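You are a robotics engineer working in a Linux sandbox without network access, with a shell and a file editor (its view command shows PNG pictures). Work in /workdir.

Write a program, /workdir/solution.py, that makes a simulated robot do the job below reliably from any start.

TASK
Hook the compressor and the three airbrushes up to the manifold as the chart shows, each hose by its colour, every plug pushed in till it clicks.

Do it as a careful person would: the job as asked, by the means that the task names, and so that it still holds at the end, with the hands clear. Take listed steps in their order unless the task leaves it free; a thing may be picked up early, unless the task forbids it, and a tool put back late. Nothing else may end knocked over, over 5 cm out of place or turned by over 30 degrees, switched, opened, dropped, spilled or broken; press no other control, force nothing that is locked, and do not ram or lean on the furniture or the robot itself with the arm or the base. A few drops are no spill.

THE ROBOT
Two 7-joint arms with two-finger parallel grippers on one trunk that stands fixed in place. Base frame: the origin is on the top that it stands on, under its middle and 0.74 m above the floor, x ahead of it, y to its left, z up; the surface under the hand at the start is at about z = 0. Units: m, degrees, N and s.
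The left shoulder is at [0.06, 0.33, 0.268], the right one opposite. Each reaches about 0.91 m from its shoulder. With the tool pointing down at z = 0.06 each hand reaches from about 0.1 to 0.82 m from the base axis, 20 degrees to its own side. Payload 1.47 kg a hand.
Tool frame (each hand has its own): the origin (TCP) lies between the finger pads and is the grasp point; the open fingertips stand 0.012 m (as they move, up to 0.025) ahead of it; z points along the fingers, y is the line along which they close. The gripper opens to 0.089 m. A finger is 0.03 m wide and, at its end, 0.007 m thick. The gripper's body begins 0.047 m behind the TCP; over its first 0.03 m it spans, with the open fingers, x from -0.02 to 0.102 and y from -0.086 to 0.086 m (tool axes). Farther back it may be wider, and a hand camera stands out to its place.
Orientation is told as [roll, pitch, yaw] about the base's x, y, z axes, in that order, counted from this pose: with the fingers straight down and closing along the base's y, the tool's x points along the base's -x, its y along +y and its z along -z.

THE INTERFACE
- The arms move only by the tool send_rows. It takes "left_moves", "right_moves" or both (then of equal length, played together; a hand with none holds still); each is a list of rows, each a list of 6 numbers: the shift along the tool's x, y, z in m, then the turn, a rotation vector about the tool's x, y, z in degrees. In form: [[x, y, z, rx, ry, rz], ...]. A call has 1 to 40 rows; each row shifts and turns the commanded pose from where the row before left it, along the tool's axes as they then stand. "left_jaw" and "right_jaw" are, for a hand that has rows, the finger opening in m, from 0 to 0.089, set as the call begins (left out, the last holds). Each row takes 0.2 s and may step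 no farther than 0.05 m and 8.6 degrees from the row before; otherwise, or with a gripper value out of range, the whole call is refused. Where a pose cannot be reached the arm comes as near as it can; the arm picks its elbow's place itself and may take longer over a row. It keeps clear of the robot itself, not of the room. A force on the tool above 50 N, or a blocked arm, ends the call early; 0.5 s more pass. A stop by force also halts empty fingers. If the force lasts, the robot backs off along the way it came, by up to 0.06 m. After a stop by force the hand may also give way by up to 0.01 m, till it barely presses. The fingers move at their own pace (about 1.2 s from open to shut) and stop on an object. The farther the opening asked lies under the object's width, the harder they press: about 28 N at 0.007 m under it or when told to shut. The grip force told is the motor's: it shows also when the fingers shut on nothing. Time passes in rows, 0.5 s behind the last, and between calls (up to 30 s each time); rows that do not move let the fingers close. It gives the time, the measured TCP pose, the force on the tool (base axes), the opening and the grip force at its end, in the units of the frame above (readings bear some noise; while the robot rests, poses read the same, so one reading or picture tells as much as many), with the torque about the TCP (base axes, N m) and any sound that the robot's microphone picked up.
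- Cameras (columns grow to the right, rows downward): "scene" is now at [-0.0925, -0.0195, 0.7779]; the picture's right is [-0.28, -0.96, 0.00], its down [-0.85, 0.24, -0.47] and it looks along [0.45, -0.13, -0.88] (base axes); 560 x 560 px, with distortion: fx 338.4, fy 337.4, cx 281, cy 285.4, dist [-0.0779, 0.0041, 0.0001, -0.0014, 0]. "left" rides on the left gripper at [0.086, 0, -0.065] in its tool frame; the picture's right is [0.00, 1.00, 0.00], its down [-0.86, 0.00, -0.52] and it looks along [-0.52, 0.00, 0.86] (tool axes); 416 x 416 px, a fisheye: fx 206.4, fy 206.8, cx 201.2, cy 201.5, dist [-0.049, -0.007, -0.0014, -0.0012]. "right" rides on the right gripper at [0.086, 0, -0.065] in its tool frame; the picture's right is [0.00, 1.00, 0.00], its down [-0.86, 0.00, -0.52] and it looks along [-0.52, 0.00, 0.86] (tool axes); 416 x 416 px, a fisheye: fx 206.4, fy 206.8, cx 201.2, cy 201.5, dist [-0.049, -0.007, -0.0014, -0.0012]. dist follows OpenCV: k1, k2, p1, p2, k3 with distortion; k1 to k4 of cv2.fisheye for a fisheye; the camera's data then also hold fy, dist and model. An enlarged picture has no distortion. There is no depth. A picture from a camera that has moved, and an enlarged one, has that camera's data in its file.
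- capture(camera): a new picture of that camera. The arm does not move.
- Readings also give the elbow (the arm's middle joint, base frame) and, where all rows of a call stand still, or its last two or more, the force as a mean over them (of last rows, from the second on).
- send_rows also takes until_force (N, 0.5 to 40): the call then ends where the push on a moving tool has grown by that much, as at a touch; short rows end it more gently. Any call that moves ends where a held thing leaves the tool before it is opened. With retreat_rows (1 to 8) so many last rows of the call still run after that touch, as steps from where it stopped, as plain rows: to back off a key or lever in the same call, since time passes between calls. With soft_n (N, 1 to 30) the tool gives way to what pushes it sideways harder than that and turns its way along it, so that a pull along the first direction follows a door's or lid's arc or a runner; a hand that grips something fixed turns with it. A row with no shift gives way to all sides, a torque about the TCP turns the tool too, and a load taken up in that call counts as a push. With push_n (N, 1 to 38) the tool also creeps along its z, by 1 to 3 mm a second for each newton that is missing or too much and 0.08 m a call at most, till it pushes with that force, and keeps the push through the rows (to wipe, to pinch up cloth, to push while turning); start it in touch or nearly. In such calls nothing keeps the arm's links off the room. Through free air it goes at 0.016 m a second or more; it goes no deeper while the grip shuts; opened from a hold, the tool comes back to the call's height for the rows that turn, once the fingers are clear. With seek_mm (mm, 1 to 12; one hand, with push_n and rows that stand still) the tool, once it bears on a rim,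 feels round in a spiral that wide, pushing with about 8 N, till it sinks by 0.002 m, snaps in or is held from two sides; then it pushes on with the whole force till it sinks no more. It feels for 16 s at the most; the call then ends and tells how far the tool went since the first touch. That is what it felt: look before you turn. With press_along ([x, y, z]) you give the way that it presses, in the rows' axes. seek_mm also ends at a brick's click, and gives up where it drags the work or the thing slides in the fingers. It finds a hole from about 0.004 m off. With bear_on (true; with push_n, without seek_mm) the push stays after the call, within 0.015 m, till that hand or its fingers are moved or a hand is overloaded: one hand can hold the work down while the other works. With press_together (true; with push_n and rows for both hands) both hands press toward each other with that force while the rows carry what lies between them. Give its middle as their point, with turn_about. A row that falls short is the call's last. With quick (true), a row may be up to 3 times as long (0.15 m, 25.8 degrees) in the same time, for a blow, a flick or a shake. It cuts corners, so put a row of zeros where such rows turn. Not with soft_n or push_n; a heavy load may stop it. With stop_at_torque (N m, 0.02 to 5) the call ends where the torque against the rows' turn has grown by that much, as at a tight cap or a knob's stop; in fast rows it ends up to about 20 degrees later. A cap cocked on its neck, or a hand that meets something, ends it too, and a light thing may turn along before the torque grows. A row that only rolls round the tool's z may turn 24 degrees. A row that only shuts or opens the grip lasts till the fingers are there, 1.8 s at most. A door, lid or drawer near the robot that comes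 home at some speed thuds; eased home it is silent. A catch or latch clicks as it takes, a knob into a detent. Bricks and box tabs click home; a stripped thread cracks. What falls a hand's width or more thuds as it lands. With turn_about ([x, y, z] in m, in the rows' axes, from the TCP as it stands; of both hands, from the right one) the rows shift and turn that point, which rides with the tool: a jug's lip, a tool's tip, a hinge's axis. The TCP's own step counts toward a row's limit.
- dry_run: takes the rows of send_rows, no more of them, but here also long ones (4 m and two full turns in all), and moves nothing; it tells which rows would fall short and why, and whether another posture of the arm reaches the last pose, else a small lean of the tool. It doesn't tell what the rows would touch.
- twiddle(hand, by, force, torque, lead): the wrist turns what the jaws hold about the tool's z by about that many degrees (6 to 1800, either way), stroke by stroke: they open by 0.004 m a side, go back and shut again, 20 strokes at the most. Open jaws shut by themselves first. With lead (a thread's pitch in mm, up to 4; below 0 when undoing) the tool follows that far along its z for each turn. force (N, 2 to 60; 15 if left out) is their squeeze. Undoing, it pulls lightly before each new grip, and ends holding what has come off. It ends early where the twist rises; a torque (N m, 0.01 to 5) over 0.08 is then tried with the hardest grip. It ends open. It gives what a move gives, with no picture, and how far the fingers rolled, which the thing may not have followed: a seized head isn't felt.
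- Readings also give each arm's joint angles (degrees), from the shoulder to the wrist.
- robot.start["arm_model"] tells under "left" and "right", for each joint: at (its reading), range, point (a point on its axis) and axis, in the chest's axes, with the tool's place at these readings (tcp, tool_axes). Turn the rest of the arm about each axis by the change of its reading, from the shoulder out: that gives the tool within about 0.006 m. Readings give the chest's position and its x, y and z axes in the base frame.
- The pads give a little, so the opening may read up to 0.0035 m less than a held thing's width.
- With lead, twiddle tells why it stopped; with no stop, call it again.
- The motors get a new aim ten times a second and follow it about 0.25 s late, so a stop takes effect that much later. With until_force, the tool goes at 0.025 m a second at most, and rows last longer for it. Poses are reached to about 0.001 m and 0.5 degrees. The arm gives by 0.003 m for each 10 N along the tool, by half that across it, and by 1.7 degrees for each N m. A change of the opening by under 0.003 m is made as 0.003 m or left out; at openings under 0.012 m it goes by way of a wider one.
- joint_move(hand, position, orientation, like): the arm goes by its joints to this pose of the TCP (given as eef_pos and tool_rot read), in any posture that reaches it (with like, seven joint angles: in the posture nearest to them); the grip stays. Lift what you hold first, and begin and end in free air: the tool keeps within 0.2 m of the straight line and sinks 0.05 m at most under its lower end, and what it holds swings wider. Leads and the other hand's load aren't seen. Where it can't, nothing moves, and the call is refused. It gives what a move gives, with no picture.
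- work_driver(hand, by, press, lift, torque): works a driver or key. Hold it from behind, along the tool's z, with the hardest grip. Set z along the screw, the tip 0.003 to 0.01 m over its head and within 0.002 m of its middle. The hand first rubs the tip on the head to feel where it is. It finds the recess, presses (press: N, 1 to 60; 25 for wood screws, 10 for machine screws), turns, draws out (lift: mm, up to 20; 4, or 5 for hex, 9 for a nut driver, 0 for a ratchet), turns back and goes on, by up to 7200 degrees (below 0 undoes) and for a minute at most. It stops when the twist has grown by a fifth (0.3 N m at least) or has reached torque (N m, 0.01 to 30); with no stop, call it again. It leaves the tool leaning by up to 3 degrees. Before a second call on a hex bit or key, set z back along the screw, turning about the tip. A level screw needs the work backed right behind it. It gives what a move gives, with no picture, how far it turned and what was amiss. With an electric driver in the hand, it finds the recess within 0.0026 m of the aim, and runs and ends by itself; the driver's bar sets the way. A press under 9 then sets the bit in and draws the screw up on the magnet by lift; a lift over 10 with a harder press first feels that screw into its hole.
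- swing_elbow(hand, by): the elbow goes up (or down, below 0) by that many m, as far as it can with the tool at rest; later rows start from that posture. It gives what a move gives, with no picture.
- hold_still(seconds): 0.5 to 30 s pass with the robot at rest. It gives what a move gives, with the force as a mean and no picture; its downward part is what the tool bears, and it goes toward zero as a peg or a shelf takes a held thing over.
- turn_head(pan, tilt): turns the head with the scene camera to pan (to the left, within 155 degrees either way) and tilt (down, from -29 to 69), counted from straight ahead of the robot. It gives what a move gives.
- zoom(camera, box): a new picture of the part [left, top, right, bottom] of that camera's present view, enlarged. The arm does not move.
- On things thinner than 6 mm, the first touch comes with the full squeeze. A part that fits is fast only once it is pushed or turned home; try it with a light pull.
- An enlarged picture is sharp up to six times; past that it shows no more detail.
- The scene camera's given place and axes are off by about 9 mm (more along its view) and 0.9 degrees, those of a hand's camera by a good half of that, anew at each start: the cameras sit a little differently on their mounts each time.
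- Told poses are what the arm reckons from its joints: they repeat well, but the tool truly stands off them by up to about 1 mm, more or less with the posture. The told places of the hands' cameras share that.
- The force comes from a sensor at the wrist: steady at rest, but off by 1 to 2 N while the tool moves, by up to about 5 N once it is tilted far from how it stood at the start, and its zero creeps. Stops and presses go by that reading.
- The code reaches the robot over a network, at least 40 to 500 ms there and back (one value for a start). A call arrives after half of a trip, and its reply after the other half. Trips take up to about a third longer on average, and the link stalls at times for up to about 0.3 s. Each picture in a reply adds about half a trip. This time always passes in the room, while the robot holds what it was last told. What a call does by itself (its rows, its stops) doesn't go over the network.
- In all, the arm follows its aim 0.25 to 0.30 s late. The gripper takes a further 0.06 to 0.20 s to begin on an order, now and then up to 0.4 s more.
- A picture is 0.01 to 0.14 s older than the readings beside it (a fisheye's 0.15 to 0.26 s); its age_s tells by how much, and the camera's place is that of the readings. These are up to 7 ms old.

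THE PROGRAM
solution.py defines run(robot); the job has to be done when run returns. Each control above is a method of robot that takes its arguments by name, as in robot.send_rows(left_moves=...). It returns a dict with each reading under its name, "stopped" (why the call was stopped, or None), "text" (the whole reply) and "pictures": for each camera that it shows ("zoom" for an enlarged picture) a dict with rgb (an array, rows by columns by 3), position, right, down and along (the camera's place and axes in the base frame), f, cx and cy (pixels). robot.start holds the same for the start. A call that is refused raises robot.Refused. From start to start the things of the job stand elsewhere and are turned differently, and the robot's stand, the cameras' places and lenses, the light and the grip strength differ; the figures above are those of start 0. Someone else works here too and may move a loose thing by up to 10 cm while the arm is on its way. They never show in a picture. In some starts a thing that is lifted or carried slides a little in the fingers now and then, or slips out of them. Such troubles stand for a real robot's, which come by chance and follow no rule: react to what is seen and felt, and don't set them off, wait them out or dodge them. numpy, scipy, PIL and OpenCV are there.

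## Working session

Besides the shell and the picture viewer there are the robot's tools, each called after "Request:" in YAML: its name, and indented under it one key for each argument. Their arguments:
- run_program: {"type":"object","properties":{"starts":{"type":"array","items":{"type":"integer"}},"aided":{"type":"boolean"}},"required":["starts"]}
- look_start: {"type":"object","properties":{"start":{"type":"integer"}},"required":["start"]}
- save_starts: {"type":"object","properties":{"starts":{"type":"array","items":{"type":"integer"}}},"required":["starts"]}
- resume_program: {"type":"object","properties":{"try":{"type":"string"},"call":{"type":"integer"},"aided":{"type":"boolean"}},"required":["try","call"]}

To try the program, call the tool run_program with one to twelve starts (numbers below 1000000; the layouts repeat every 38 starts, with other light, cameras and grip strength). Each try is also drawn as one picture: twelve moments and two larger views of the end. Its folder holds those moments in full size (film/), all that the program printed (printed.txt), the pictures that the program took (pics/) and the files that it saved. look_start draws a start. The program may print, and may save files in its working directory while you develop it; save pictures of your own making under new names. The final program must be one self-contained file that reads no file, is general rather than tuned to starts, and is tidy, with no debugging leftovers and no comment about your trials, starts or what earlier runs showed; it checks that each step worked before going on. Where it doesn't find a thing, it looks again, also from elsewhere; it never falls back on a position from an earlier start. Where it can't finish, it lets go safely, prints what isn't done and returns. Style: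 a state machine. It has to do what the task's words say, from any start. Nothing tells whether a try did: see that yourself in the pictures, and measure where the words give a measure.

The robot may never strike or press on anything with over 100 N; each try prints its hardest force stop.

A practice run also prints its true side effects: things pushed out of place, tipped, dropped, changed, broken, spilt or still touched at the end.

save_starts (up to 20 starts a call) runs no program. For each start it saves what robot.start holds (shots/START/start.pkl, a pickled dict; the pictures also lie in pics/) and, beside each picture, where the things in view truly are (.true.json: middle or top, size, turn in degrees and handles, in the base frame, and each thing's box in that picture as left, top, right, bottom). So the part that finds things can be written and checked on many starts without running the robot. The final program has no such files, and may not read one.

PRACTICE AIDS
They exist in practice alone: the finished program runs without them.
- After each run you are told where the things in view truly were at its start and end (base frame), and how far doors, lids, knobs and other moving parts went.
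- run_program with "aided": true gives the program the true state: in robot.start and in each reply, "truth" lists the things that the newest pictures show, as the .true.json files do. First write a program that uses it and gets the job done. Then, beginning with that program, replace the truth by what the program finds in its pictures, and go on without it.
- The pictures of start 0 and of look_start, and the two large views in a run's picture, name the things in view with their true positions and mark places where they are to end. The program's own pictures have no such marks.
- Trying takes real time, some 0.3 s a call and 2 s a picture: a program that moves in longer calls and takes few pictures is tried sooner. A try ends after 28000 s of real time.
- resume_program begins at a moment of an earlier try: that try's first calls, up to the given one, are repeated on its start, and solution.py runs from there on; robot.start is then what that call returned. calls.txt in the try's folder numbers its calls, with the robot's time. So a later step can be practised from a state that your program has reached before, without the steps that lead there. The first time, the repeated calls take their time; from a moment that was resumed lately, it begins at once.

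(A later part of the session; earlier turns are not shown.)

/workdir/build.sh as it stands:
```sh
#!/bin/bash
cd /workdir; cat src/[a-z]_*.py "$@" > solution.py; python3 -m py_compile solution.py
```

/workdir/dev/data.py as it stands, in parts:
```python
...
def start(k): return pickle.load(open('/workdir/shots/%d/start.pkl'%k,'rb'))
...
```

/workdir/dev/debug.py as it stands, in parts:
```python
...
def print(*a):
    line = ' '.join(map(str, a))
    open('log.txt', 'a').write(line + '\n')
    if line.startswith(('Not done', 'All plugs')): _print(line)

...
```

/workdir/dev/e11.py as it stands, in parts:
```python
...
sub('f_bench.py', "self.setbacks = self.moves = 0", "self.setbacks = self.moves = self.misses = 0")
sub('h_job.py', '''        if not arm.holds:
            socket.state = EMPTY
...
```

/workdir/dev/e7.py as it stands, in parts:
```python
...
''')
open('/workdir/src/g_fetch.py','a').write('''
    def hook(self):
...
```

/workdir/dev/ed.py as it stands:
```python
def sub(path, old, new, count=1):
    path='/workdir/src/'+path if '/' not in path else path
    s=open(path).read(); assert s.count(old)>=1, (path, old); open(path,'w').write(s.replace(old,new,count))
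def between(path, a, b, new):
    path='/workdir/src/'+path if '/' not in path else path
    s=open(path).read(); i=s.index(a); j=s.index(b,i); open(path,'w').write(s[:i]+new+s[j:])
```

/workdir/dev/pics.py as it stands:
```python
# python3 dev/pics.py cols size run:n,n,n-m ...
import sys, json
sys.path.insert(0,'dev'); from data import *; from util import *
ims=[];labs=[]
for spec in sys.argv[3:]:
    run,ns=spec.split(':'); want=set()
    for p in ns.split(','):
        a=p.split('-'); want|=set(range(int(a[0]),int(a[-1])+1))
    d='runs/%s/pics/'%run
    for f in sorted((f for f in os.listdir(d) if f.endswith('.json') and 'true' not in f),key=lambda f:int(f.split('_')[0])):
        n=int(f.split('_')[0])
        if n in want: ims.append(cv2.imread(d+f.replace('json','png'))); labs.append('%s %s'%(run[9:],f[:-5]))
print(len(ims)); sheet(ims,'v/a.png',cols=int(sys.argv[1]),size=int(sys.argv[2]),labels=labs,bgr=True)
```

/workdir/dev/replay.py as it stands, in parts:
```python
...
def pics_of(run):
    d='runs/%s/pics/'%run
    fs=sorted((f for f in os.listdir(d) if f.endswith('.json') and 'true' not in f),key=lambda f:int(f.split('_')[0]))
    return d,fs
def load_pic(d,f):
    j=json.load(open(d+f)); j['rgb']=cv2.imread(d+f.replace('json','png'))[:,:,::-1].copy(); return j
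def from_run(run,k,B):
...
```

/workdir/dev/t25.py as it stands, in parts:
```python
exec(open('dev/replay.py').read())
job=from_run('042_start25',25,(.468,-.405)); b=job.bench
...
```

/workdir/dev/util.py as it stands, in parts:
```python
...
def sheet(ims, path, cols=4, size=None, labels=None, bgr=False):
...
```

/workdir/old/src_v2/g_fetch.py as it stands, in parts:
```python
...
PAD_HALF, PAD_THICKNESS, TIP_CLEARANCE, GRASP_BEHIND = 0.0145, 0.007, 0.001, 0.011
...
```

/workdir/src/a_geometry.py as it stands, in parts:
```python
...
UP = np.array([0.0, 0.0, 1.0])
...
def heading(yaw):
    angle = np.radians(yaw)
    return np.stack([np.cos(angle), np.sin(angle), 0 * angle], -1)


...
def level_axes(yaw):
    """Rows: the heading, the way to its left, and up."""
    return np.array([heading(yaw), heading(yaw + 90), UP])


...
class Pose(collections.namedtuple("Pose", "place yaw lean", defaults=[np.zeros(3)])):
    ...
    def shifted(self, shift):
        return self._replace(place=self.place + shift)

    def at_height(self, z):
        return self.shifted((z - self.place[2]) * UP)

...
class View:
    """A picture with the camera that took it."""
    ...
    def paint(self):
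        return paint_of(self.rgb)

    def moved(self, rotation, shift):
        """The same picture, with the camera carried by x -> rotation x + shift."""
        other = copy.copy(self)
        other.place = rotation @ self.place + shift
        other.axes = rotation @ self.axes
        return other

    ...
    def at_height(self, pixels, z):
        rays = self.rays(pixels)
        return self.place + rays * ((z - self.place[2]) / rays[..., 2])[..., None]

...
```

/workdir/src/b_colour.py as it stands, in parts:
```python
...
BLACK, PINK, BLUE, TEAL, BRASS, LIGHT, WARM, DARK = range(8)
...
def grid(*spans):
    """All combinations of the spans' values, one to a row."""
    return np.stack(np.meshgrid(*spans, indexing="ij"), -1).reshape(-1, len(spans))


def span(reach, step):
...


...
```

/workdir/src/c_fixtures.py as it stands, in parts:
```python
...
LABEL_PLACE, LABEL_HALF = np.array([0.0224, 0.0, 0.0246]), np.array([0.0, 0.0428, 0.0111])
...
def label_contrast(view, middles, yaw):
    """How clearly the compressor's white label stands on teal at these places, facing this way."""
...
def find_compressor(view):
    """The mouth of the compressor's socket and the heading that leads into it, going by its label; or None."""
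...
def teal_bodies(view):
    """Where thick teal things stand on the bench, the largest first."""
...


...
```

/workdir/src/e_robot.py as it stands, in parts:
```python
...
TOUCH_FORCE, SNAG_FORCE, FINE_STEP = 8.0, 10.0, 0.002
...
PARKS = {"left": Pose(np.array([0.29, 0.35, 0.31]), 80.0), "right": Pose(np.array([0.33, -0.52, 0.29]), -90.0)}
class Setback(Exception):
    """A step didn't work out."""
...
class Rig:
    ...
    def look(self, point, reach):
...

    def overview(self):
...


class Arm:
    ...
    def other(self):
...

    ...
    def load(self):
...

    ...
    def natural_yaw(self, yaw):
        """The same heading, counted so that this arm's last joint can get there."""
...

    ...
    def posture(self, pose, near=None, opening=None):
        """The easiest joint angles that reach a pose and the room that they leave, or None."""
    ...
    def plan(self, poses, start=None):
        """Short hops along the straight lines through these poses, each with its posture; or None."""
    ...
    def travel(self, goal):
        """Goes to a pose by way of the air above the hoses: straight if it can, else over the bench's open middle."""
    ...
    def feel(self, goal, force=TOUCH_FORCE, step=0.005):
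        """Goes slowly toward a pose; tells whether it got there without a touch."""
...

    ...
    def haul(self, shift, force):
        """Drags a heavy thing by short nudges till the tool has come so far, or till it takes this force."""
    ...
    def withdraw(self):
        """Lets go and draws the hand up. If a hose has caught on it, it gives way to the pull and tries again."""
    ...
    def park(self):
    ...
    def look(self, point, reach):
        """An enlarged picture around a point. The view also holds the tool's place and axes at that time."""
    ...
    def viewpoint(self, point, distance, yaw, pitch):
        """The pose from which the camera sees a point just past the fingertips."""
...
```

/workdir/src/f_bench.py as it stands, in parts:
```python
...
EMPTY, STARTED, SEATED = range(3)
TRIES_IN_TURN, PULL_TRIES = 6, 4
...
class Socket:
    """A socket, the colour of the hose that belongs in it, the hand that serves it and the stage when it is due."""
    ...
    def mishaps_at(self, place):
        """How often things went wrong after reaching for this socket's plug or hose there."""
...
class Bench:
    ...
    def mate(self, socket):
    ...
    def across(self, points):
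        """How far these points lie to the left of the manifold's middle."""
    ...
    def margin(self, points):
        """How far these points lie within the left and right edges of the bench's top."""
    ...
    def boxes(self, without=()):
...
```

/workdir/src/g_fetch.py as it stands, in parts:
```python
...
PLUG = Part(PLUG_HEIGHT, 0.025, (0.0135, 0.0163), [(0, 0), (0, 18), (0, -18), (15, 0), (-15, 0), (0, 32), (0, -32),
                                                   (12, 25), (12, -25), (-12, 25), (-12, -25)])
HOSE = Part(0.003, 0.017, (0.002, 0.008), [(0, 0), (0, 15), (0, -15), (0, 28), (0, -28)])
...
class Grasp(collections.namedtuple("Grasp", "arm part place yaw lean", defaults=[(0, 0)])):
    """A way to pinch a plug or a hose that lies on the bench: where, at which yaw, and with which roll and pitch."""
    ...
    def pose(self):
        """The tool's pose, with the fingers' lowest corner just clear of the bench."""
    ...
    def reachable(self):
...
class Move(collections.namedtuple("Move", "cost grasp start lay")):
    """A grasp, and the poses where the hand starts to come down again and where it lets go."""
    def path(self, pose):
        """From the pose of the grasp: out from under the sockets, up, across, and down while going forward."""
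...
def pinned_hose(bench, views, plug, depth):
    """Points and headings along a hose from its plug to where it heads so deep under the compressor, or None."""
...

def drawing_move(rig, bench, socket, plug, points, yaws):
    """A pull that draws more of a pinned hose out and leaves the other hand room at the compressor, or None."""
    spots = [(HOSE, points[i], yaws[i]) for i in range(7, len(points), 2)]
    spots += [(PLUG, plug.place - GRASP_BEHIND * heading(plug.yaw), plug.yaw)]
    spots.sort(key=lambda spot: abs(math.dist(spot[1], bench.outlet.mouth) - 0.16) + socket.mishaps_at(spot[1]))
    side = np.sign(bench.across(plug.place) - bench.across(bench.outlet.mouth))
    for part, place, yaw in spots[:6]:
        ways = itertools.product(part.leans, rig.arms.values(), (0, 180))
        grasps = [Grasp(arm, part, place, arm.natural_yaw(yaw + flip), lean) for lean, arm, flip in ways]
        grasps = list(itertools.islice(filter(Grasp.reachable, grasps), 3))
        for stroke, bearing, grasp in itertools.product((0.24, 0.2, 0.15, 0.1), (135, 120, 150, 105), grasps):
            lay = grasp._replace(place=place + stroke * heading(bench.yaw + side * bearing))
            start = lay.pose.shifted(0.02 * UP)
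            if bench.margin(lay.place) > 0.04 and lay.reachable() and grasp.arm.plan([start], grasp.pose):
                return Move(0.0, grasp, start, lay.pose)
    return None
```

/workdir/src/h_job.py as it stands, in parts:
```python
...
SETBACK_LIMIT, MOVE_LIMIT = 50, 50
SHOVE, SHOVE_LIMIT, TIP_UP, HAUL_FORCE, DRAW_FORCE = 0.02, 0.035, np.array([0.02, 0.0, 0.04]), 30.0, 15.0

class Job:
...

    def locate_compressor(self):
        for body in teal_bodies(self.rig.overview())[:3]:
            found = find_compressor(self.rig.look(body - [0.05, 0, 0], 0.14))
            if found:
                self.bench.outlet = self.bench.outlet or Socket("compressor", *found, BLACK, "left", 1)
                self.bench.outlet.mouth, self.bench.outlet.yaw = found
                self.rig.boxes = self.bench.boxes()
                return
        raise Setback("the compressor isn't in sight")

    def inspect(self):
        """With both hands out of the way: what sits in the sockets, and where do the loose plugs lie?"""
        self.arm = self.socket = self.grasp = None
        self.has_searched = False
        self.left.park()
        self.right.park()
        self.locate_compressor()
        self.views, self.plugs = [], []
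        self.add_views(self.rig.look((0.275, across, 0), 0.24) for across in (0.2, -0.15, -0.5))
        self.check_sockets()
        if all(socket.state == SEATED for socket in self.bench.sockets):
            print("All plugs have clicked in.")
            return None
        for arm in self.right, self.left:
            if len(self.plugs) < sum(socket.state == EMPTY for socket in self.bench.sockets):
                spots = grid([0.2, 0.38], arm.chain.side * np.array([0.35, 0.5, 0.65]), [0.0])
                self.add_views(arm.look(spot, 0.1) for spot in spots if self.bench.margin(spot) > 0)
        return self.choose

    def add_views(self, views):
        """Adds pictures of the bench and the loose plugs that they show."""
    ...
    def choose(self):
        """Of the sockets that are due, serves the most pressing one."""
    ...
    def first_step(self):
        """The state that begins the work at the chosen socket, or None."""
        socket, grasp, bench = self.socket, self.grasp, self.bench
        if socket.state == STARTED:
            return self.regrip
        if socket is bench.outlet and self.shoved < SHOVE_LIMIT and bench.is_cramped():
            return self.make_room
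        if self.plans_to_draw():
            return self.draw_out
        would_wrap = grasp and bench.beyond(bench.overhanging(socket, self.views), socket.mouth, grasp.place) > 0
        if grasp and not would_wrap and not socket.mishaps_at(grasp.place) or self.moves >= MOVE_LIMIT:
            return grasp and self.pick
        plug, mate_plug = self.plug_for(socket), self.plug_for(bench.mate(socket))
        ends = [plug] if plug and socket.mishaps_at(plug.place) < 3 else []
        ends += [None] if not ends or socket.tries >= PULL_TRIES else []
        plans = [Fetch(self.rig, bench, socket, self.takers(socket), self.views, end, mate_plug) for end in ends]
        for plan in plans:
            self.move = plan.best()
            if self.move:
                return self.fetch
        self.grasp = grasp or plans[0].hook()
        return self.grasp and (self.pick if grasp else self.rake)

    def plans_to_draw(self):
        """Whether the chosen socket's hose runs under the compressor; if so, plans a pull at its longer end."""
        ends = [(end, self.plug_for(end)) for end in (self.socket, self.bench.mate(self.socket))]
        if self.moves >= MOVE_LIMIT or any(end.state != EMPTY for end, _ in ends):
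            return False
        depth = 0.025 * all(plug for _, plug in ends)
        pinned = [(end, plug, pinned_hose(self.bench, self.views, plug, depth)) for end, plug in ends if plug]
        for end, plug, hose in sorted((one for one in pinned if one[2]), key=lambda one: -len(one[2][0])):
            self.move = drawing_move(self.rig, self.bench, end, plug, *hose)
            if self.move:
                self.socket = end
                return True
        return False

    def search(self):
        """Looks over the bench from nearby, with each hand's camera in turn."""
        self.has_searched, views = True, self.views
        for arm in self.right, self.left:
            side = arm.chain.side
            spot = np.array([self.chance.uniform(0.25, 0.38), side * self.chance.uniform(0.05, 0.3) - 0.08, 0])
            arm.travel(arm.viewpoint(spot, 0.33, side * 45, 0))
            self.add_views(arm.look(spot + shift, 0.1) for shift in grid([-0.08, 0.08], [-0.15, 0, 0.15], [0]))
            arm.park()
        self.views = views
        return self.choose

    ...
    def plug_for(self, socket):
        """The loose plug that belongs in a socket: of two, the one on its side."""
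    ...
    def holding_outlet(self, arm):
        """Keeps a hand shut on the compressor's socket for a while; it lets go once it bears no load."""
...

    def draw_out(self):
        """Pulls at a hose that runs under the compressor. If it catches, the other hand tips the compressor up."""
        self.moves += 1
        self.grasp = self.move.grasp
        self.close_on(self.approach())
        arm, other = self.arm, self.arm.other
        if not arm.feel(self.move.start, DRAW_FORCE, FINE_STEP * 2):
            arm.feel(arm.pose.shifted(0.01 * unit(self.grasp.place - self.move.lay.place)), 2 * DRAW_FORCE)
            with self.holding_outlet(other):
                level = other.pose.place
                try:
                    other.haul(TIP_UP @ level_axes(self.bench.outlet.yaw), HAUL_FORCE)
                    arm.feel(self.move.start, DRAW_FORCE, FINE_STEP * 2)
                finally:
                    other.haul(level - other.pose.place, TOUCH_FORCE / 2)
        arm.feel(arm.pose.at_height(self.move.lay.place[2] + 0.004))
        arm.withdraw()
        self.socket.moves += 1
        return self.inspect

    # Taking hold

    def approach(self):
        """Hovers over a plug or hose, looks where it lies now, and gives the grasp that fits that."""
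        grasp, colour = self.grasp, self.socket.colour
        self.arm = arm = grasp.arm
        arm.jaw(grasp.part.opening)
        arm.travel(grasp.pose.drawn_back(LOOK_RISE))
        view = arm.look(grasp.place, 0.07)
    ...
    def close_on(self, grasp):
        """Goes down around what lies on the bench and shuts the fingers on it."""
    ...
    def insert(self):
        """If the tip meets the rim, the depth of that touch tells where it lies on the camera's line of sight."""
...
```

View /workdir/runs/047_start25/film.png

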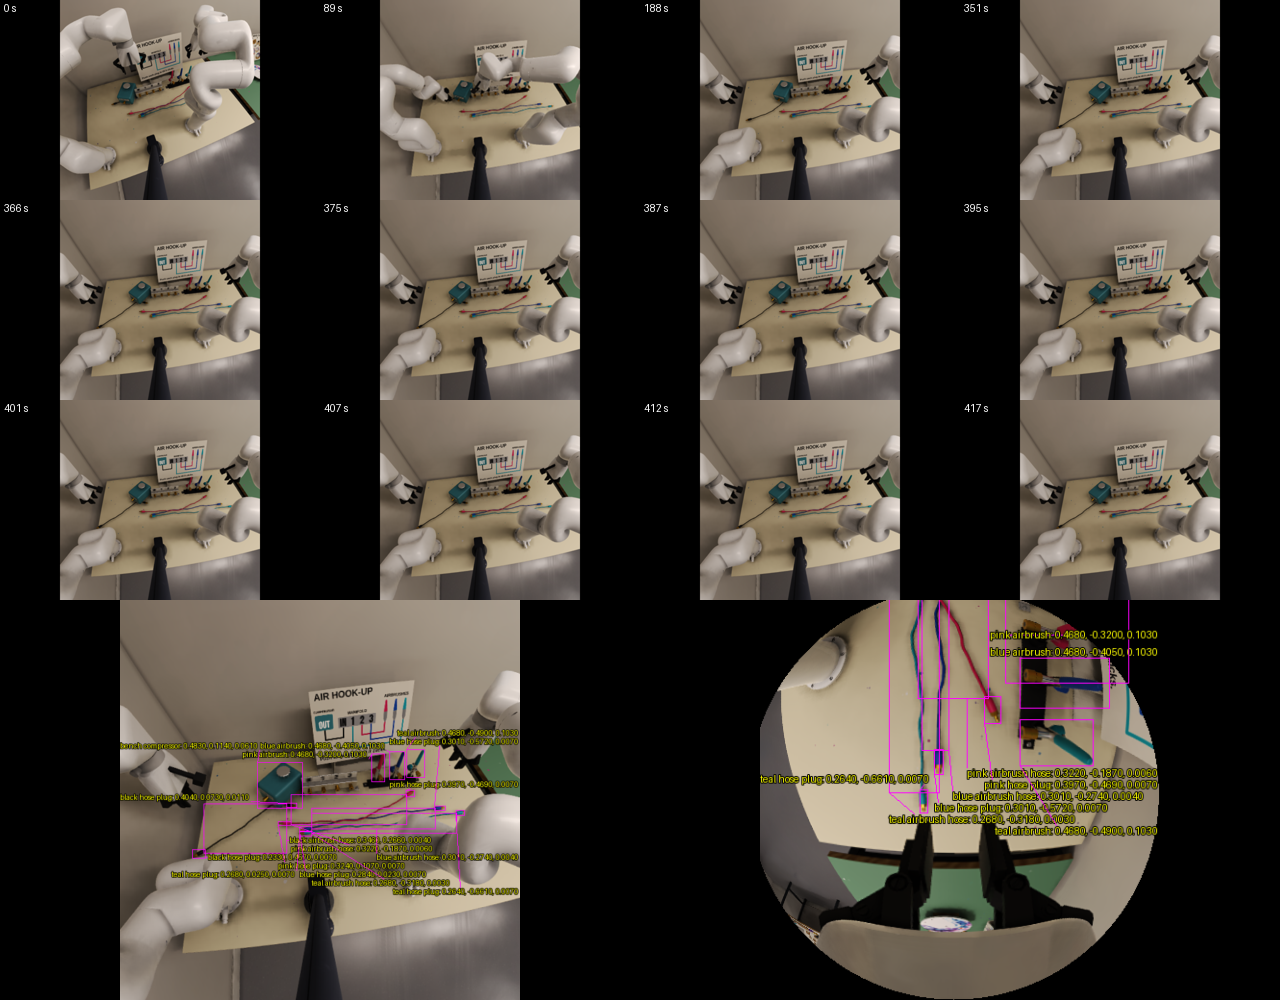

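```bash
cd /workdir && python3 dev/pics.py 4 420 047_start25:149,150,170,210,211,227,246,247; sed -n 225,275p runs/047_start25/calls.txt | cut -c1-220
```

```text
8
225 352.1 s capture
226 352.4 s zoom
227 353.0 s zoom
228 353.6 s capture
229 353.9 s zoom
230 354.5 s zoom
231 355.1 s capture
232 355.5 s zoom
233 356.0 s zoom
234 356.6 s capture
235 357.0 s zoom
236 357.5 s zoom
237 358.1 s capture
238 358.5 s zoom
239 359.0 s zoom
240 359.6 s capture
241 359.9 s zoom
242 360.5 s zoom
243 361.1 s capture
244 361.4 s zoom
245 362.0 s zoom
246 362.5 s capture
247 362.9 s zoom
248 363.5 s zoom
249 364.1 s capture
250 364.4 s zoom
251 365.0 s zoom
252 365.6 s capture
253 365.9 s zoom
254 366.5 s zoom
255 367.1 s capture
256 367.5 s zoom
257 368.1 s zoom
258 368.7 s capture
259 369.1 s zoom
260 369.7 s zoom
261 370.3 s capture
262 370.7 s zoom
263 371.3 s zoom
264 371.9 s capture
265 372.3 s zoom
266 372.8 s zoom
267 373.4 s capture
268 373.8 s zoom
269 374.3 s zoom
270 374.9 s capture
271 375.3 s zoom
272 375.9 s zoom
273 376.4 s capture
274 376.8 s zoom
275 377.4 s zoom
```

View /workdir/v/a.png

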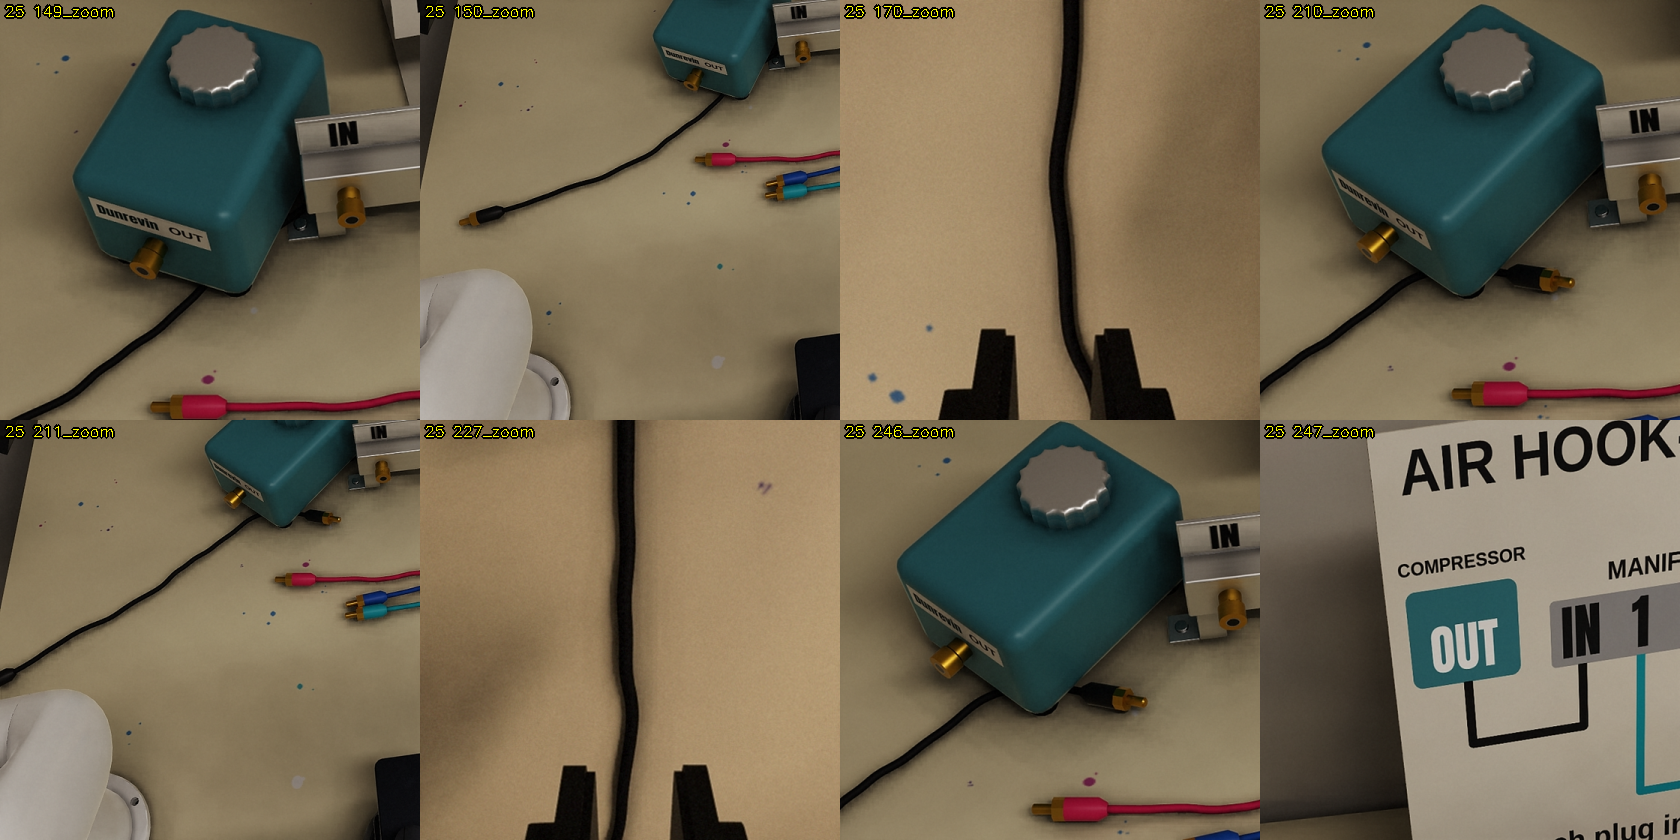

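```bash
cd /workdir && sed -n 140,200p runs/047_start25/calls.txt | cut -c1-160; cat runs/047_start25/pics/170_zoom.json | head -c 600
```

```text
140 205.5 s joint_move
141 207.5 s joint_move
142 211.4 s send_rows
143 211.7 s zoom
144 214.5 s send_rows
145 217.3 s send_rows
146 218.7 s send_rows
147 224.6 s send_rows
148 226.0 s send_rows
149 227.0 s send_rows
150 228.9 s joint_move
151 231.3 s joint_move
152 232.7 s joint_move
153 234.4 s joint_move
154 238.1 s send_rows
155 239.6 s send_rows
156 241.0 s send_rows
157 242.4 s send_rows
158 245.6 s send_rows
159 254.0 s send_rows
160 255.2 s send_rows
161 258.2 s send_rows
162 261.4 s send_rows
163 265.3 s send_rows
164 268.1 s send_rows
165 270.0 s send_rows
166 270.9 s send_rows
167 273.8 s send_rows
168 275.7 s joint_move
169 277.6 s joint_move
170 279.5 s joint_move
171 281.2 s joint_move
172 283.2 s joint_move
173 285.0 s joint_move
174 286.5 s joint_move
175 288.1 s joint_move
176 289.6 s joint_move
177 289.9 s capture
178 290.3 s zoom
179 290.8 s zoom
180 291.2 s zoom
181 291.6 s zoom
182 292.3 s zoom
183 292.7 s zoom
184 293.1 s zoom
185 293.4 s zoom
186 293.8 s zoom
187 294.2 s zoom
188 294.8 s zoom
189 295.2 s zoom
190 299.3 s send_rows
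191 300.9 s joint_move
192 302.5 s joint_move
193 306.3 s send_rows
194 306.5 s zoom
195 309.4 s send_rows
196 312.1 s send_rows
197 313.5 s send_rows
198 315.8 s send_rows
199 317.8 s send_rows
200 319.2 s send_rows
{"position": [0.3099, 0.2731, 0.2008], "right": [0.9513, 0.3082, 0.0002], "down": [0.2961, -0.9139, 0.2776], "along": [0.0858, -0.264, -0.9607], "f": 528.3, "cx": 198.8, "cy": 244.3, "age_s": 0.218}
```

```bash
cd /workdir && cat > dev/t_obl.py <<'E'
exec(open('dev/replay.py').read())
np.set_printoptions(precision=3)
job=from_run('047_start25',25,(.468,-.405)); d,fs=pics_of('047_start25')
ims=[]
for n in ('054','149','210','246','249'):
    view=View(load_pic(d,n+'_zoom.json')).moved(*job.rig.correction)
    body = cv2.morphologyEx(np.uint8(view.paint[..., TEAL] > 0.3), cv2.MORPH_OPEN, np.ones((3, 3)))
    pale = (view.paint[..., LIGHT] > 0.45) & (view.paint[..., :LIGHT].max(2) < 0.2)
    within = pale & cv2.morphologyEx(body, cv2.MORPH_CLOSE, np.ones((55, 55)))
    _, _, stats, patches = cv2.connectedComponentsWithStats(cv2.morphologyEx(within, cv2.MORPH_CLOSE, np.ones((7, 7))))
    largest = 1 + np.argsort(-stats[1:, cv2.CC_STAT_AREA])[:3]
    print(n,stats[largest,4],patches[largest].round(),find_compressor(view))
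    S=np.array([.483,.114,.055])-.095*heading(-46)
    ms=(S+LABEL_PLACE@level_axes(-46))+grid(span(.01,.001),span(.01,.001),[0.])
    print('  best contrast near truth',max(label_contrast(view,ms,y).max() for y in range(-52,-38)))
    ims+=[view.rgb,np.dstack([body*255,within*255,np.uint8(view.paint[...,LIGHT].clip(0,1)*255)]).astype(np.uint8)]
sheet(ims[2:8],'v/a.png',cols=2,size=520)
E
python3 dev/t_obl.py; cat src/b_colour.py
```

```text
054 [3728 1494  491] [[198. 299.]
 [263.  10.]
 [334.  77.]] (array([0.404, 0.127, 0.055]), -27.99993855137041)
  best contrast near truth 0.040573595149908215
149 [3742 1554  506] [[200. 298.]
 [266.  10.]
 [335.  76.]] (array([0.405, 0.127, 0.055]), -27.979687509082268)
  best contrast near truth 0.03957888503403713
210 [2270 1161  482] [[165. 282.]
 [305.   8.]
 [249.  88.]] (array([0.416, 0.177, 0.055]), -44.499740302225774)
  best contrast near truth 0.2448949019574987
246 [1203 1116  632] [[133. 259.]
 [304.   8.]
 [198. 306.]] None
  best contrast near truth 0.20846717570990828
249 [1848 1120  538] [[163. 276.]
 [310.   8.]
 [252.  85.]] None
  best contrast near truth 0.20321741720666373


# ---------------------------------------------------------------- colours

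BLACK, PINK, BLUE, TEAL, BRASS, LIGHT, WARM, DARK = range(8)
NAMES = ("black", "pink", "blue", "teal")
HUES = {PINK: (343, 18, 28), BLUE: (227, 12, 19), TEAL: (192, 16, 22), BRASS: (38, 18, 30)}


def ramp(value, start, end):
    return np.clip((value - start) / (end - start), 0.0, 1.0)


def paint_of(rgb):
    """For each pixel how much it is of each hose colour and of brass, how light, warm and dark it is."""
    pixels = rgb[::4, ::4].reshape(-1, 3).astype(np.float32) + 1
    top = pixels.max(1)
    pale = (pixels.min(1) > 0.55 * top) & (top > 60)
    white = np.median(pixels[pale & (top >= np.median(top[pale]))], 0) if pale.any() else np.full(3, 160.0)
    even = (cv2.GaussianBlur(rgb.astype(np.float32), (0, 0), 0.6) / white).astype(np.float32)
    hue, depth, light = cv2.split(cv2.cvtColor(even, cv2.COLOR_RGB2HSV))
    vivid = ramp(depth, 0.3, 0.55) * ramp(depth * light, 0.05, 0.11)
    paint = np.empty(rgb.shape[:2] + (8,), np.float32)
    paint[..., BLACK] = ramp(light, 0.38, 0.24) * (1 - vivid)
    for layer, (middle, inner, outer) in HUES.items():
        paint[..., layer] = vivid * ramp(np.abs(wrap(hue - middle)), outer, inner)
    paint[..., LIGHT] = light
    paint[..., WARM] = (even[..., 0] - even[..., 2]) / (light + 0.1)
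    paint[..., DARK] = 1 - np.sqrt(light)
    return paint


def sample(image, pixels):
    """Values of an image between its pixels; nought beyond its border."""
    flat = np.asarray(pixels, np.float32).reshape(-1, 2)
    sheet = np.resize(flat, (-(-len(flat) // 1024), 1024, 2))
    layers = image.reshape(image.shape[:2] + (-1,))
    values = [cv2.remap(np.ascontiguousarray(layers[..., i]), sheet, None, cv2.INTER_LINEAR).ravel()[:len(flat)]
              for i in range(layers.shape[2])]
    return np.stack(values, -1).reshape(np.shape(pixels)[:-1] + image.shape[2:])


def grid(*spans):
    """All combinations of the spans' values, one to a row."""
    return np.stack(np.meshgrid(*spans, indexing="ij"), -1).reshape(-1, len(spans))


def span(reach, step):
    return np.arange(-reach, reach + step / 2, step)


def fit_outline(view, outline, guess, spread, shifts, blur):
    """Fits a thing's edges to a picture; gives its parameters and the share of the edges that were seen.

    outline(parameters) gives points on the edges, the way out of the thing at each, and the picture's layer
    that fades there. The first three parameters shift the thing; the best of the given shifts starts the fit,
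    which then looks for the edges within blur metres.
    """
    def in_picture(parameters):
        points, out, layers = outline(parameters)
        pixels = view.project(points)
        return points, pixels, unit(view.project(points + 1e-4 * out) - pixels), layers

    def along_normals(pixels, offsets):
        spots = pixels[..., None, :] + offsets[:, None] * normals[:, None]
        values = np.zeros(spots.shape[:-1], np.float32)
        for layer in set(layers):
            values[..., layers == layer, :] = sample(view.paint[..., layer], spots[..., layers == layer, :, :])
        return values

    def misfit(parameters):
        away = ((view.project(outline(parameters)[0]) - edges) * normals).sum(1) * seen / (scale * reach / 3)
        return np.r_[away / (1 + away ** 2) ** 0.35, (parameters - guess) / spread]

    guess = np.array(guess, float)
    fitted = guess.copy()
    points, _, normals, layers = in_picture(fitted)
    scale = view.scale(points.mean(0))
    inside_out = along_normals(view.project(points + shifts[:, None]), scale * blur * np.array([-0.6, 0.6]))
    fitted[:3] += shifts[(inside_out @ [1.0, -1.0]).sum(1).argmax()]
    for reach in (blur, blur / 2, blur / 3):
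        _, pixels, normals, layers = in_picture(fitted)
        offsets = span(scale * reach + 1.5, 0.25)
        fade = -ndimage.gaussian_filter1d(along_normals(pixels, offsets), 4, axis=1, order=1)
        seen = (fade.max(1) > 0.018) & (fade.argmax(1) % (len(offsets) - 1) > 0)
        edges = pixels + offsets[fade.argmax(1), None] * normals
        result = least_squares(misfit, fitted, x_scale=spread, max_nfev=15)
        fitted = result.x
    return fitted, float(np.mean(seen & (np.abs(result.fun[:len(seen)]) < 1.2)))


def polygon_edges(corners, pairs, normal, count):
    """Points along these edges, each with the way to its right as seen against the normal."""
    starts, ends = corners[pairs[:, 0]], corners[pairs[:, 1]]
    points = starts[:, None] + np.linspace(0.2, 0.8, count)[:, None] * (ends - starts)[:, None]
    return points.reshape(-1, 3), np.repeat(unit(np.cross(ends - starts, normal)), count, 0)
```

View /workdir/v/a.png

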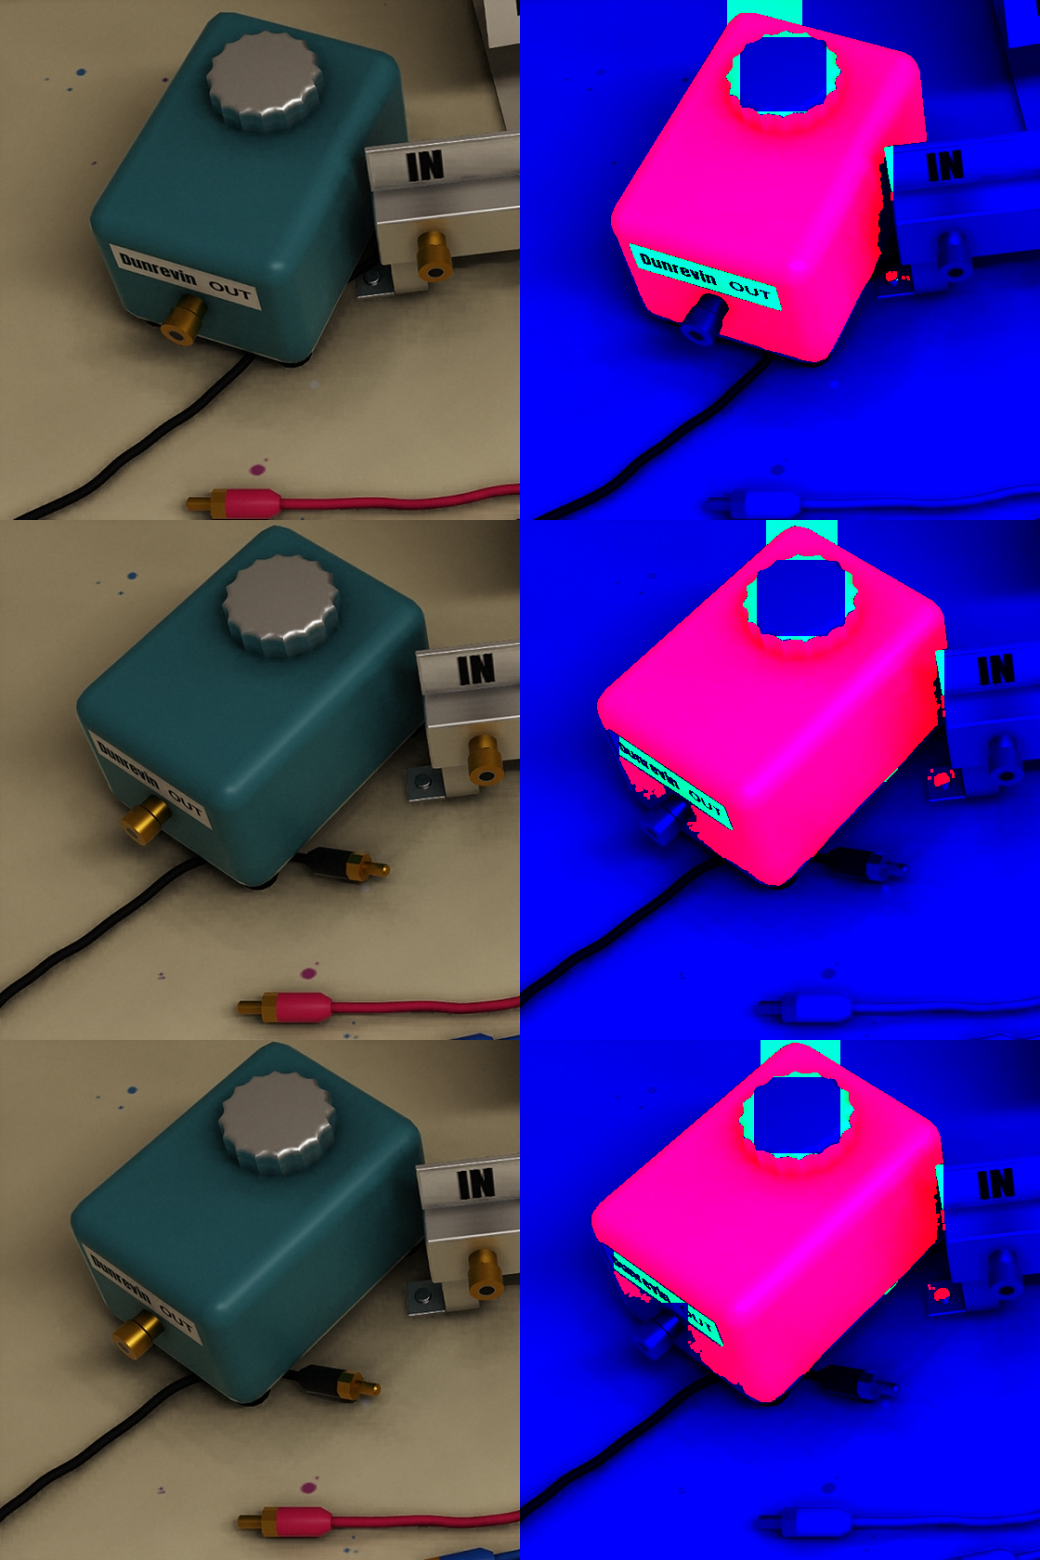

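```bash
cd /workdir && cat > /tmp/e4.py <<'E'
import sys; sys.path.insert(0,'dev')
from ed import *
s=open('src/g_fetch.py').read()
s=s[:s.index('def drawing_move')]+'''def drawing_move(arm, bench, socket, plug, points, yaws):
    """The longest pull that draws more of a pinned hose out and keeps its plug on the bench, or None."""
    spots = [(HOSE, points[i], yaws[i]) for i in range(7, len(points), 3)]
    spots += [(PLUG, plug.place - GRASP_BEHIND * heading(plug.yaw), plug.yaw)]
    grasps = []
    for part, place, yaw in sorted(spots, key=lambda spot: socket.mishaps_at(spot[1])):
        ways = (Grasp(arm, part, place, arm.natural_yaw(yaw + flip), lean) for lean in part.leans for flip in (0, 180))
        grasps += itertools.islice(filter(Grasp.reachable, ways), 2)
    for stroke, bearing, grasp in itertools.product((0.24, 0.2, 0.15, 0.1), (135, 155, 175, 195), grasps[:8]):
        shift = stroke * heading(bench.yaw + arm.chain.side * bearing)
        for yaw in grasp.yaw - arm.chain.side * np.array([0, 30, 60]) if bench.margin(plug.place + shift) > 0.05 else []:
            lay = grasp._replace(place=grasp.place + shift, yaw=yaw)
            if lay.reachable() and arm.plan([lay.pose.shifted(0.02 * UP)], grasp.pose):
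                return Move(0.0, grasp, lay.pose.shifted(0.02 * UP), lay.pose)
    return None
'''
open('src/g_fetch.py','w').write(s)
sub('h_job.py','np.array([0.02, 0.0, 0.04]), 30.0, 15.0','np.array([0.02, 0.0, 0.04]), 25.0, 10.0')
sub('h_job.py','''        if self.plans_to_draw():
''','''        if self.moves < MOVE_LIMIT and socket.tries < PULL_TRIES and self.pinned_end():
''')
between('h_job.py','    def plans_to_draw','    def search(self):','''    def pinned_end(self):
        """If the chosen socket's hose runs under the compressor: its longer end's socket, plug and run; else None."""
        ends = {end: self.plug_for(end) for end in (self.socket, self.bench.mate(self.socket))}
        loose = all(end.state == EMPTY for end in ends)
        runs = {end: pinned_hose(self.bench, self.views, plug, 0.025 * all(ends.values()))
                for end, plug in ends.items() if loose and plug}
        return max(((end, ends[end], run) for end, run in runs.items() if run), key=lambda end: len(end[2][0]), default=None)

''')
between('h_job.py','    def draw_out(self):','    # Taking hold','''    def draw_out(self):
        """Pulls a hose out from under the compressor while the other hand tips that up by its socket."""
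        bench, self.grasp = self.bench, None
        self.moves += 1
        self.socket.moves += 1
        self.socket, plug, hose = self.pinned_end()
        arm = self.left if bench.across(plug.place) > bench.across(bench.outlet.mouth) else self.right
        with self.holding_outlet(arm.other):
            move = drawing_move(arm, bench, self.socket, plug, *hose)
            if not move:
                raise Setback("the hose under the compressor can't be taken")
            self.grasp, level = move.grasp, arm.other.pose.place
            self.close_on(self.approach())
            try:
                arm.other.haul(TIP_UP @ level_axes(bench.outlet.yaw), HAUL_FORCE)
                arm.feel(move.start, DRAW_FORCE)
            finally:
                arm.other.haul(level - arm.other.pose.place, TOUCH_FORCE / 2)
            arm.feel(arm.pose.at_height(move.lay.place[2] + 0.004))
            arm.withdraw()
            arm.park()
        return self.inspect

''')
between('h_job.py','    def locate_compressor(self):','    def inspect(self):','''    def compressor_views(self):
        """Pictures of what may be the compressor: from the head, then from the left hand."""
        bodies = teal_bodies(self.rig.overview())[:3]
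        yield from (self.rig.look(body - [0.05, 0, 0], 0.14) for body in bodies)
        for body, yaw in itertools.product(bodies[:1], (-15, 25)):
            self.left.travel(self.left.viewpoint(body, 0.3, yaw, -20))
            view = self.left.look(body - [0.05, 0, 0], 0.12)
            self.left.park()
            yield view

    def locate_compressor(self):
        found = next(filter(None, map(find_compressor, self.compressor_views())), None)
        if not found:
            raise Setback("the compressor isn't in sight")
        self.bench.outlet = self.bench.outlet or Socket("compressor", *found, BLACK, "left", 1)
        self.bench.outlet.mouth, self.bench.outlet.yaw = found
        self.rig.boxes = self.bench.boxes()

''')
E
python3 /tmp/e4.py; cat > dev/mkresume.py <<'E'
import pickle,sys,json,numpy as np
s=pickle.load(open('shots/%s/start.pkl'%sys.argv[1],'rb'))
am=json.loads(json.dumps(s['arm_model'],default=lambda a:np.asarray(a).tolist()))
open('dev/resume.py','w').write(open('dev/debug.py').read()+'''
_run = run
def run(robot):
    if 'arm_model' not in robot.start:
        robot.start['arm_model'] = %r
        robot.start['pictures'] = {c: robot.capture(camera=c)['pictures'][c] for c in ('scene', 'left', 'right')}
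    _run(robot)
'''%am)
E
python3 dev/mkresume.py 25; ./build.sh dev/resume.py; cat > dev/t25.py <<'E'
exec(open('dev/replay.py').read())
np.set_printoptions(precision=3)
job=from_run('047_start25',25,(.468,-.405)); b=job.bench; d,fs=pics_of('047_start25')
V=lambda n: View(load_pic(d,'%03d_zoom.json'%n)).moved(*job.rig.correction)
for n in (54,149,210):
    b.outlet.mouth,b.outlet.yaw=find_compressor(V(n)); job.rig.boxes=b.boxes()
    for h in job.rig.arms: put(job.rig,h,PARKS[h])
    job.views,job.plugs=[],[]; job.add_views([V(n+i) for i in (1,2,3)])
    t=time.time(); print(job.choose().__name__, job.socket.name)
    s,p,hose=job.pinned_end(); print(s.name,p.place,len(hose[0]))
    job.right.thing=.018
    with job.holding_outlet(job.right):
        print(job.right.pose); m=drawing_move(job.left,b,s,p,*hose); print(m and m.lay.yaw, time.time()-t)
for yaw in (-15,25):
    q=job.left.viewpoint(np.array([.48,.11,.06]),.3,yaw,-20); print(q.place,job.left.posture(q))
E
python3 dev/t25.py
```

```text
draw_out manifold IN
compressor [0.465 0.219 0.007] 1
Pose(place=array([0.404, 0.127, 0.061]), yaw=np.float64(-27.999938551370406), lean=array([ 0., -0.,  0.]))
  draw left plug lean(0, -18) at [0.466 0.208] 271 to [0.296 0.376]
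271.19240173988385 0.5220439434051514
draw_out manifold IN
compressor [0.288 0.381 0.007] 34
Pose(place=array([0.405, 0.127, 0.061]), yaw=np.float64(-27.97968750908226), lean=array([ 0., -0.,  0.]))
  no draw
None 2.1150176525115967
draw_out manifold IN
manifold IN [0.408 0.069 0.008] 1
Pose(place=array([0.416, 0.177, 0.061]), yaw=np.float64(-44.49974030222576), lean=array([ 0., -0.,  0.]))
  no draw
None 0.6320450305938721
[0.368 0.14  0.234] None
[0.375 0.061 0.234] None
```

```bash
cd /workdir && cat > /tmp/e5.py <<'E'
import sys; sys.path.insert(0,'dev')
from ed import *
s=open('src/g_fetch.py').read()
s=s[:s.index('def drawing_move')]+'''def drawing_move(arm, bench, socket, plug, points, yaws):
    """The longest pull that draws more of a pinned hose out and keeps its plug on the bench, or None."""
    spots = [(HOSE, points[i], yaws[i]) for i in range(len(points) - 1, 6, -2)]
    spots += [(PLUG, plug.place - GRASP_BEHIND * heading(plug.yaw), plug.yaw)]
    grasps, side = [], arm.chain.side
    for part, place, yaw in sorted(spots, key=lambda spot: socket.mishaps_at(spot[1])):
        ways = (Grasp(arm, part, place, arm.natural_yaw(yaw + flip), lean) for lean in part.leans for flip in (0, 180))
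        grasps += itertools.islice(filter(Grasp.reachable, ways), 2 * (len(grasps) < 6))
    strokes = itertools.product((0.24, 0.2, 0.15, 0.1), (135, 155, 175, 195), grasps, (0, 30, 60))
    for length, bearing, grasp, twist in strokes:
        shift = length * heading(bench.yaw + side * bearing)
        lay = grasp._replace(place=grasp.place + shift, yaw=grasp.yaw - side * twist)
        end = lay.pose.shifted(0.02 * UP)
        if bench.margin(plug.place + shift) > 0.05 and lay.reachable() and arm.plan([end], grasp.pose):
            return Move(0.0, grasp, end, lay.pose)
    return None
'''
open('src/g_fetch.py','w').write(s)
E
python3 /tmp/e5.py; ./build.sh dev/resume.py; cat > dev/t25.py <<'E'
exec(open('dev/replay.py').read())
np.set_printoptions(precision=3)
job=from_run('047_start25',25,(.468,-.405)); b=job.bench; d,fs=pics_of('047_start25')
V=lambda n: View(load_pic(d,'%03d_zoom.json'%n)).moved(*job.rig.correction)
for n in (54,149,210):
    b.outlet.mouth,b.outlet.yaw=find_compressor(V(n)); job.rig.boxes=b.boxes()
    for h in job.rig.arms: put(job.rig,h,PARKS[h])
    job.views,job.plugs=[],[]; job.add_views([V(n+i) for i in (1,2,3)])
    t=time.time(); print(job.choose().__name__, job.socket.name)
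    s,p,hose=job.pinned_end(); print(s.name,p.place,len(hose[0]))
    arm=job.left if b.across(p.place)>b.across(b.outlet.mouth) else job.right
    arm.other.thing=.018
    with job.holding_outlet(arm.other):
        print(arm.other.pose); m=drawing_move(arm,b,s,p,*hose); print(m and m.lay.yaw, time.time()-t)
        if n==149:
            for i in range(33,6,-3):
                print(i,hose[0][i],round(hose[1][i]),[(f,l) for l in HOSE.leans for f in (0,180) if Grasp(arm,HOSE,hose[0][i],arm.natural_yaw(hose[1][i]+f),l).reachable()])
for h in job.rig.arms: put(job.rig,h,PARKS[h])
for body in ([.48,.11,.06],[.62,.1,.06],[.55,.25,.06]):
  for yaw in (-15,0,25):
    q=job.left.viewpoint(np.array(body),.3,yaw,-20); print(yaw,q.place,job.left.posture(q) is not None,end='; ')
  print()
E
python3 dev/t25.py
```

```text
draw_out manifold IN
compressor [0.465 0.219 0.007] 1
Pose(place=array([0.404, 0.127, 0.061]), yaw=np.float64(-27.999938551370406), lean=array([ 0., -0.,  0.]))
  draw left plug lean(0, -18) at [0.466 0.208] 271 to [0.296 0.376]
271.19240173988385 0.49982333183288574
draw_out manifold IN
compressor [0.288 0.381 0.007] 34
Pose(place=array([0.405, 0.127, 0.061]), yaw=np.float64(-27.97968750908226), lean=array([ 0., -0.,  0.]))
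  no draw
None 2.173322916030884
33 [0.381 0.137 0.004] 303 []
30 [0.368 0.157 0.004] 307 []
27 [0.354 0.176 0.004] 303 []
24 [0.342 0.197 0.004] 295 []
21 [0.332 0.219 0.004] 295 [(0, (0, -15))]
18 [0.323 0.241 0.004] 283 [(0, (0, 0)), (0, (0, -15)), (0, (0, -28))]
15 [0.319 0.265 0.004] 283 [(0, (0, 0)), (0, (0, -15)), (180, (0, 28)), (0, (0, -28))]
12 [0.313 0.288 0.004] 287 [(0, (0, 0)), (180, (0, 0)), (0, (0, 15)), (180, (0, 15)), (0, (0, -15))]
9 [0.306 0.311 0.004] 283 [(0, (0, 0)), (180, (0, 0)), (0, (0, 15)), (180, (0, 28)), (0, (0, -28))]
draw_out manifold IN
manifold IN [0.408 0.069 0.008] 1
Pose(place=array([0.415, 0.176, 0.061]), yaw=np.float64(-44.49974030222575), lean=array([ 10.699, -10.514,   0.   ]))
  no draw
None 0.5402069091796875
-15 [0.368 0.14  0.234] True; 0 [0.364 0.11  0.234] True; 25 [0.375 0.061 0.234] True; 
-15 [0.508 0.13  0.234] True; 0 [0.504 0.1   0.234] True; 25 [0.515 0.051 0.234] True; 
-15 [0.438 0.28  0.234] False; 0 [0.434 0.25  0.234] True; 25 [0.445 0.201 0.234] True; 
```

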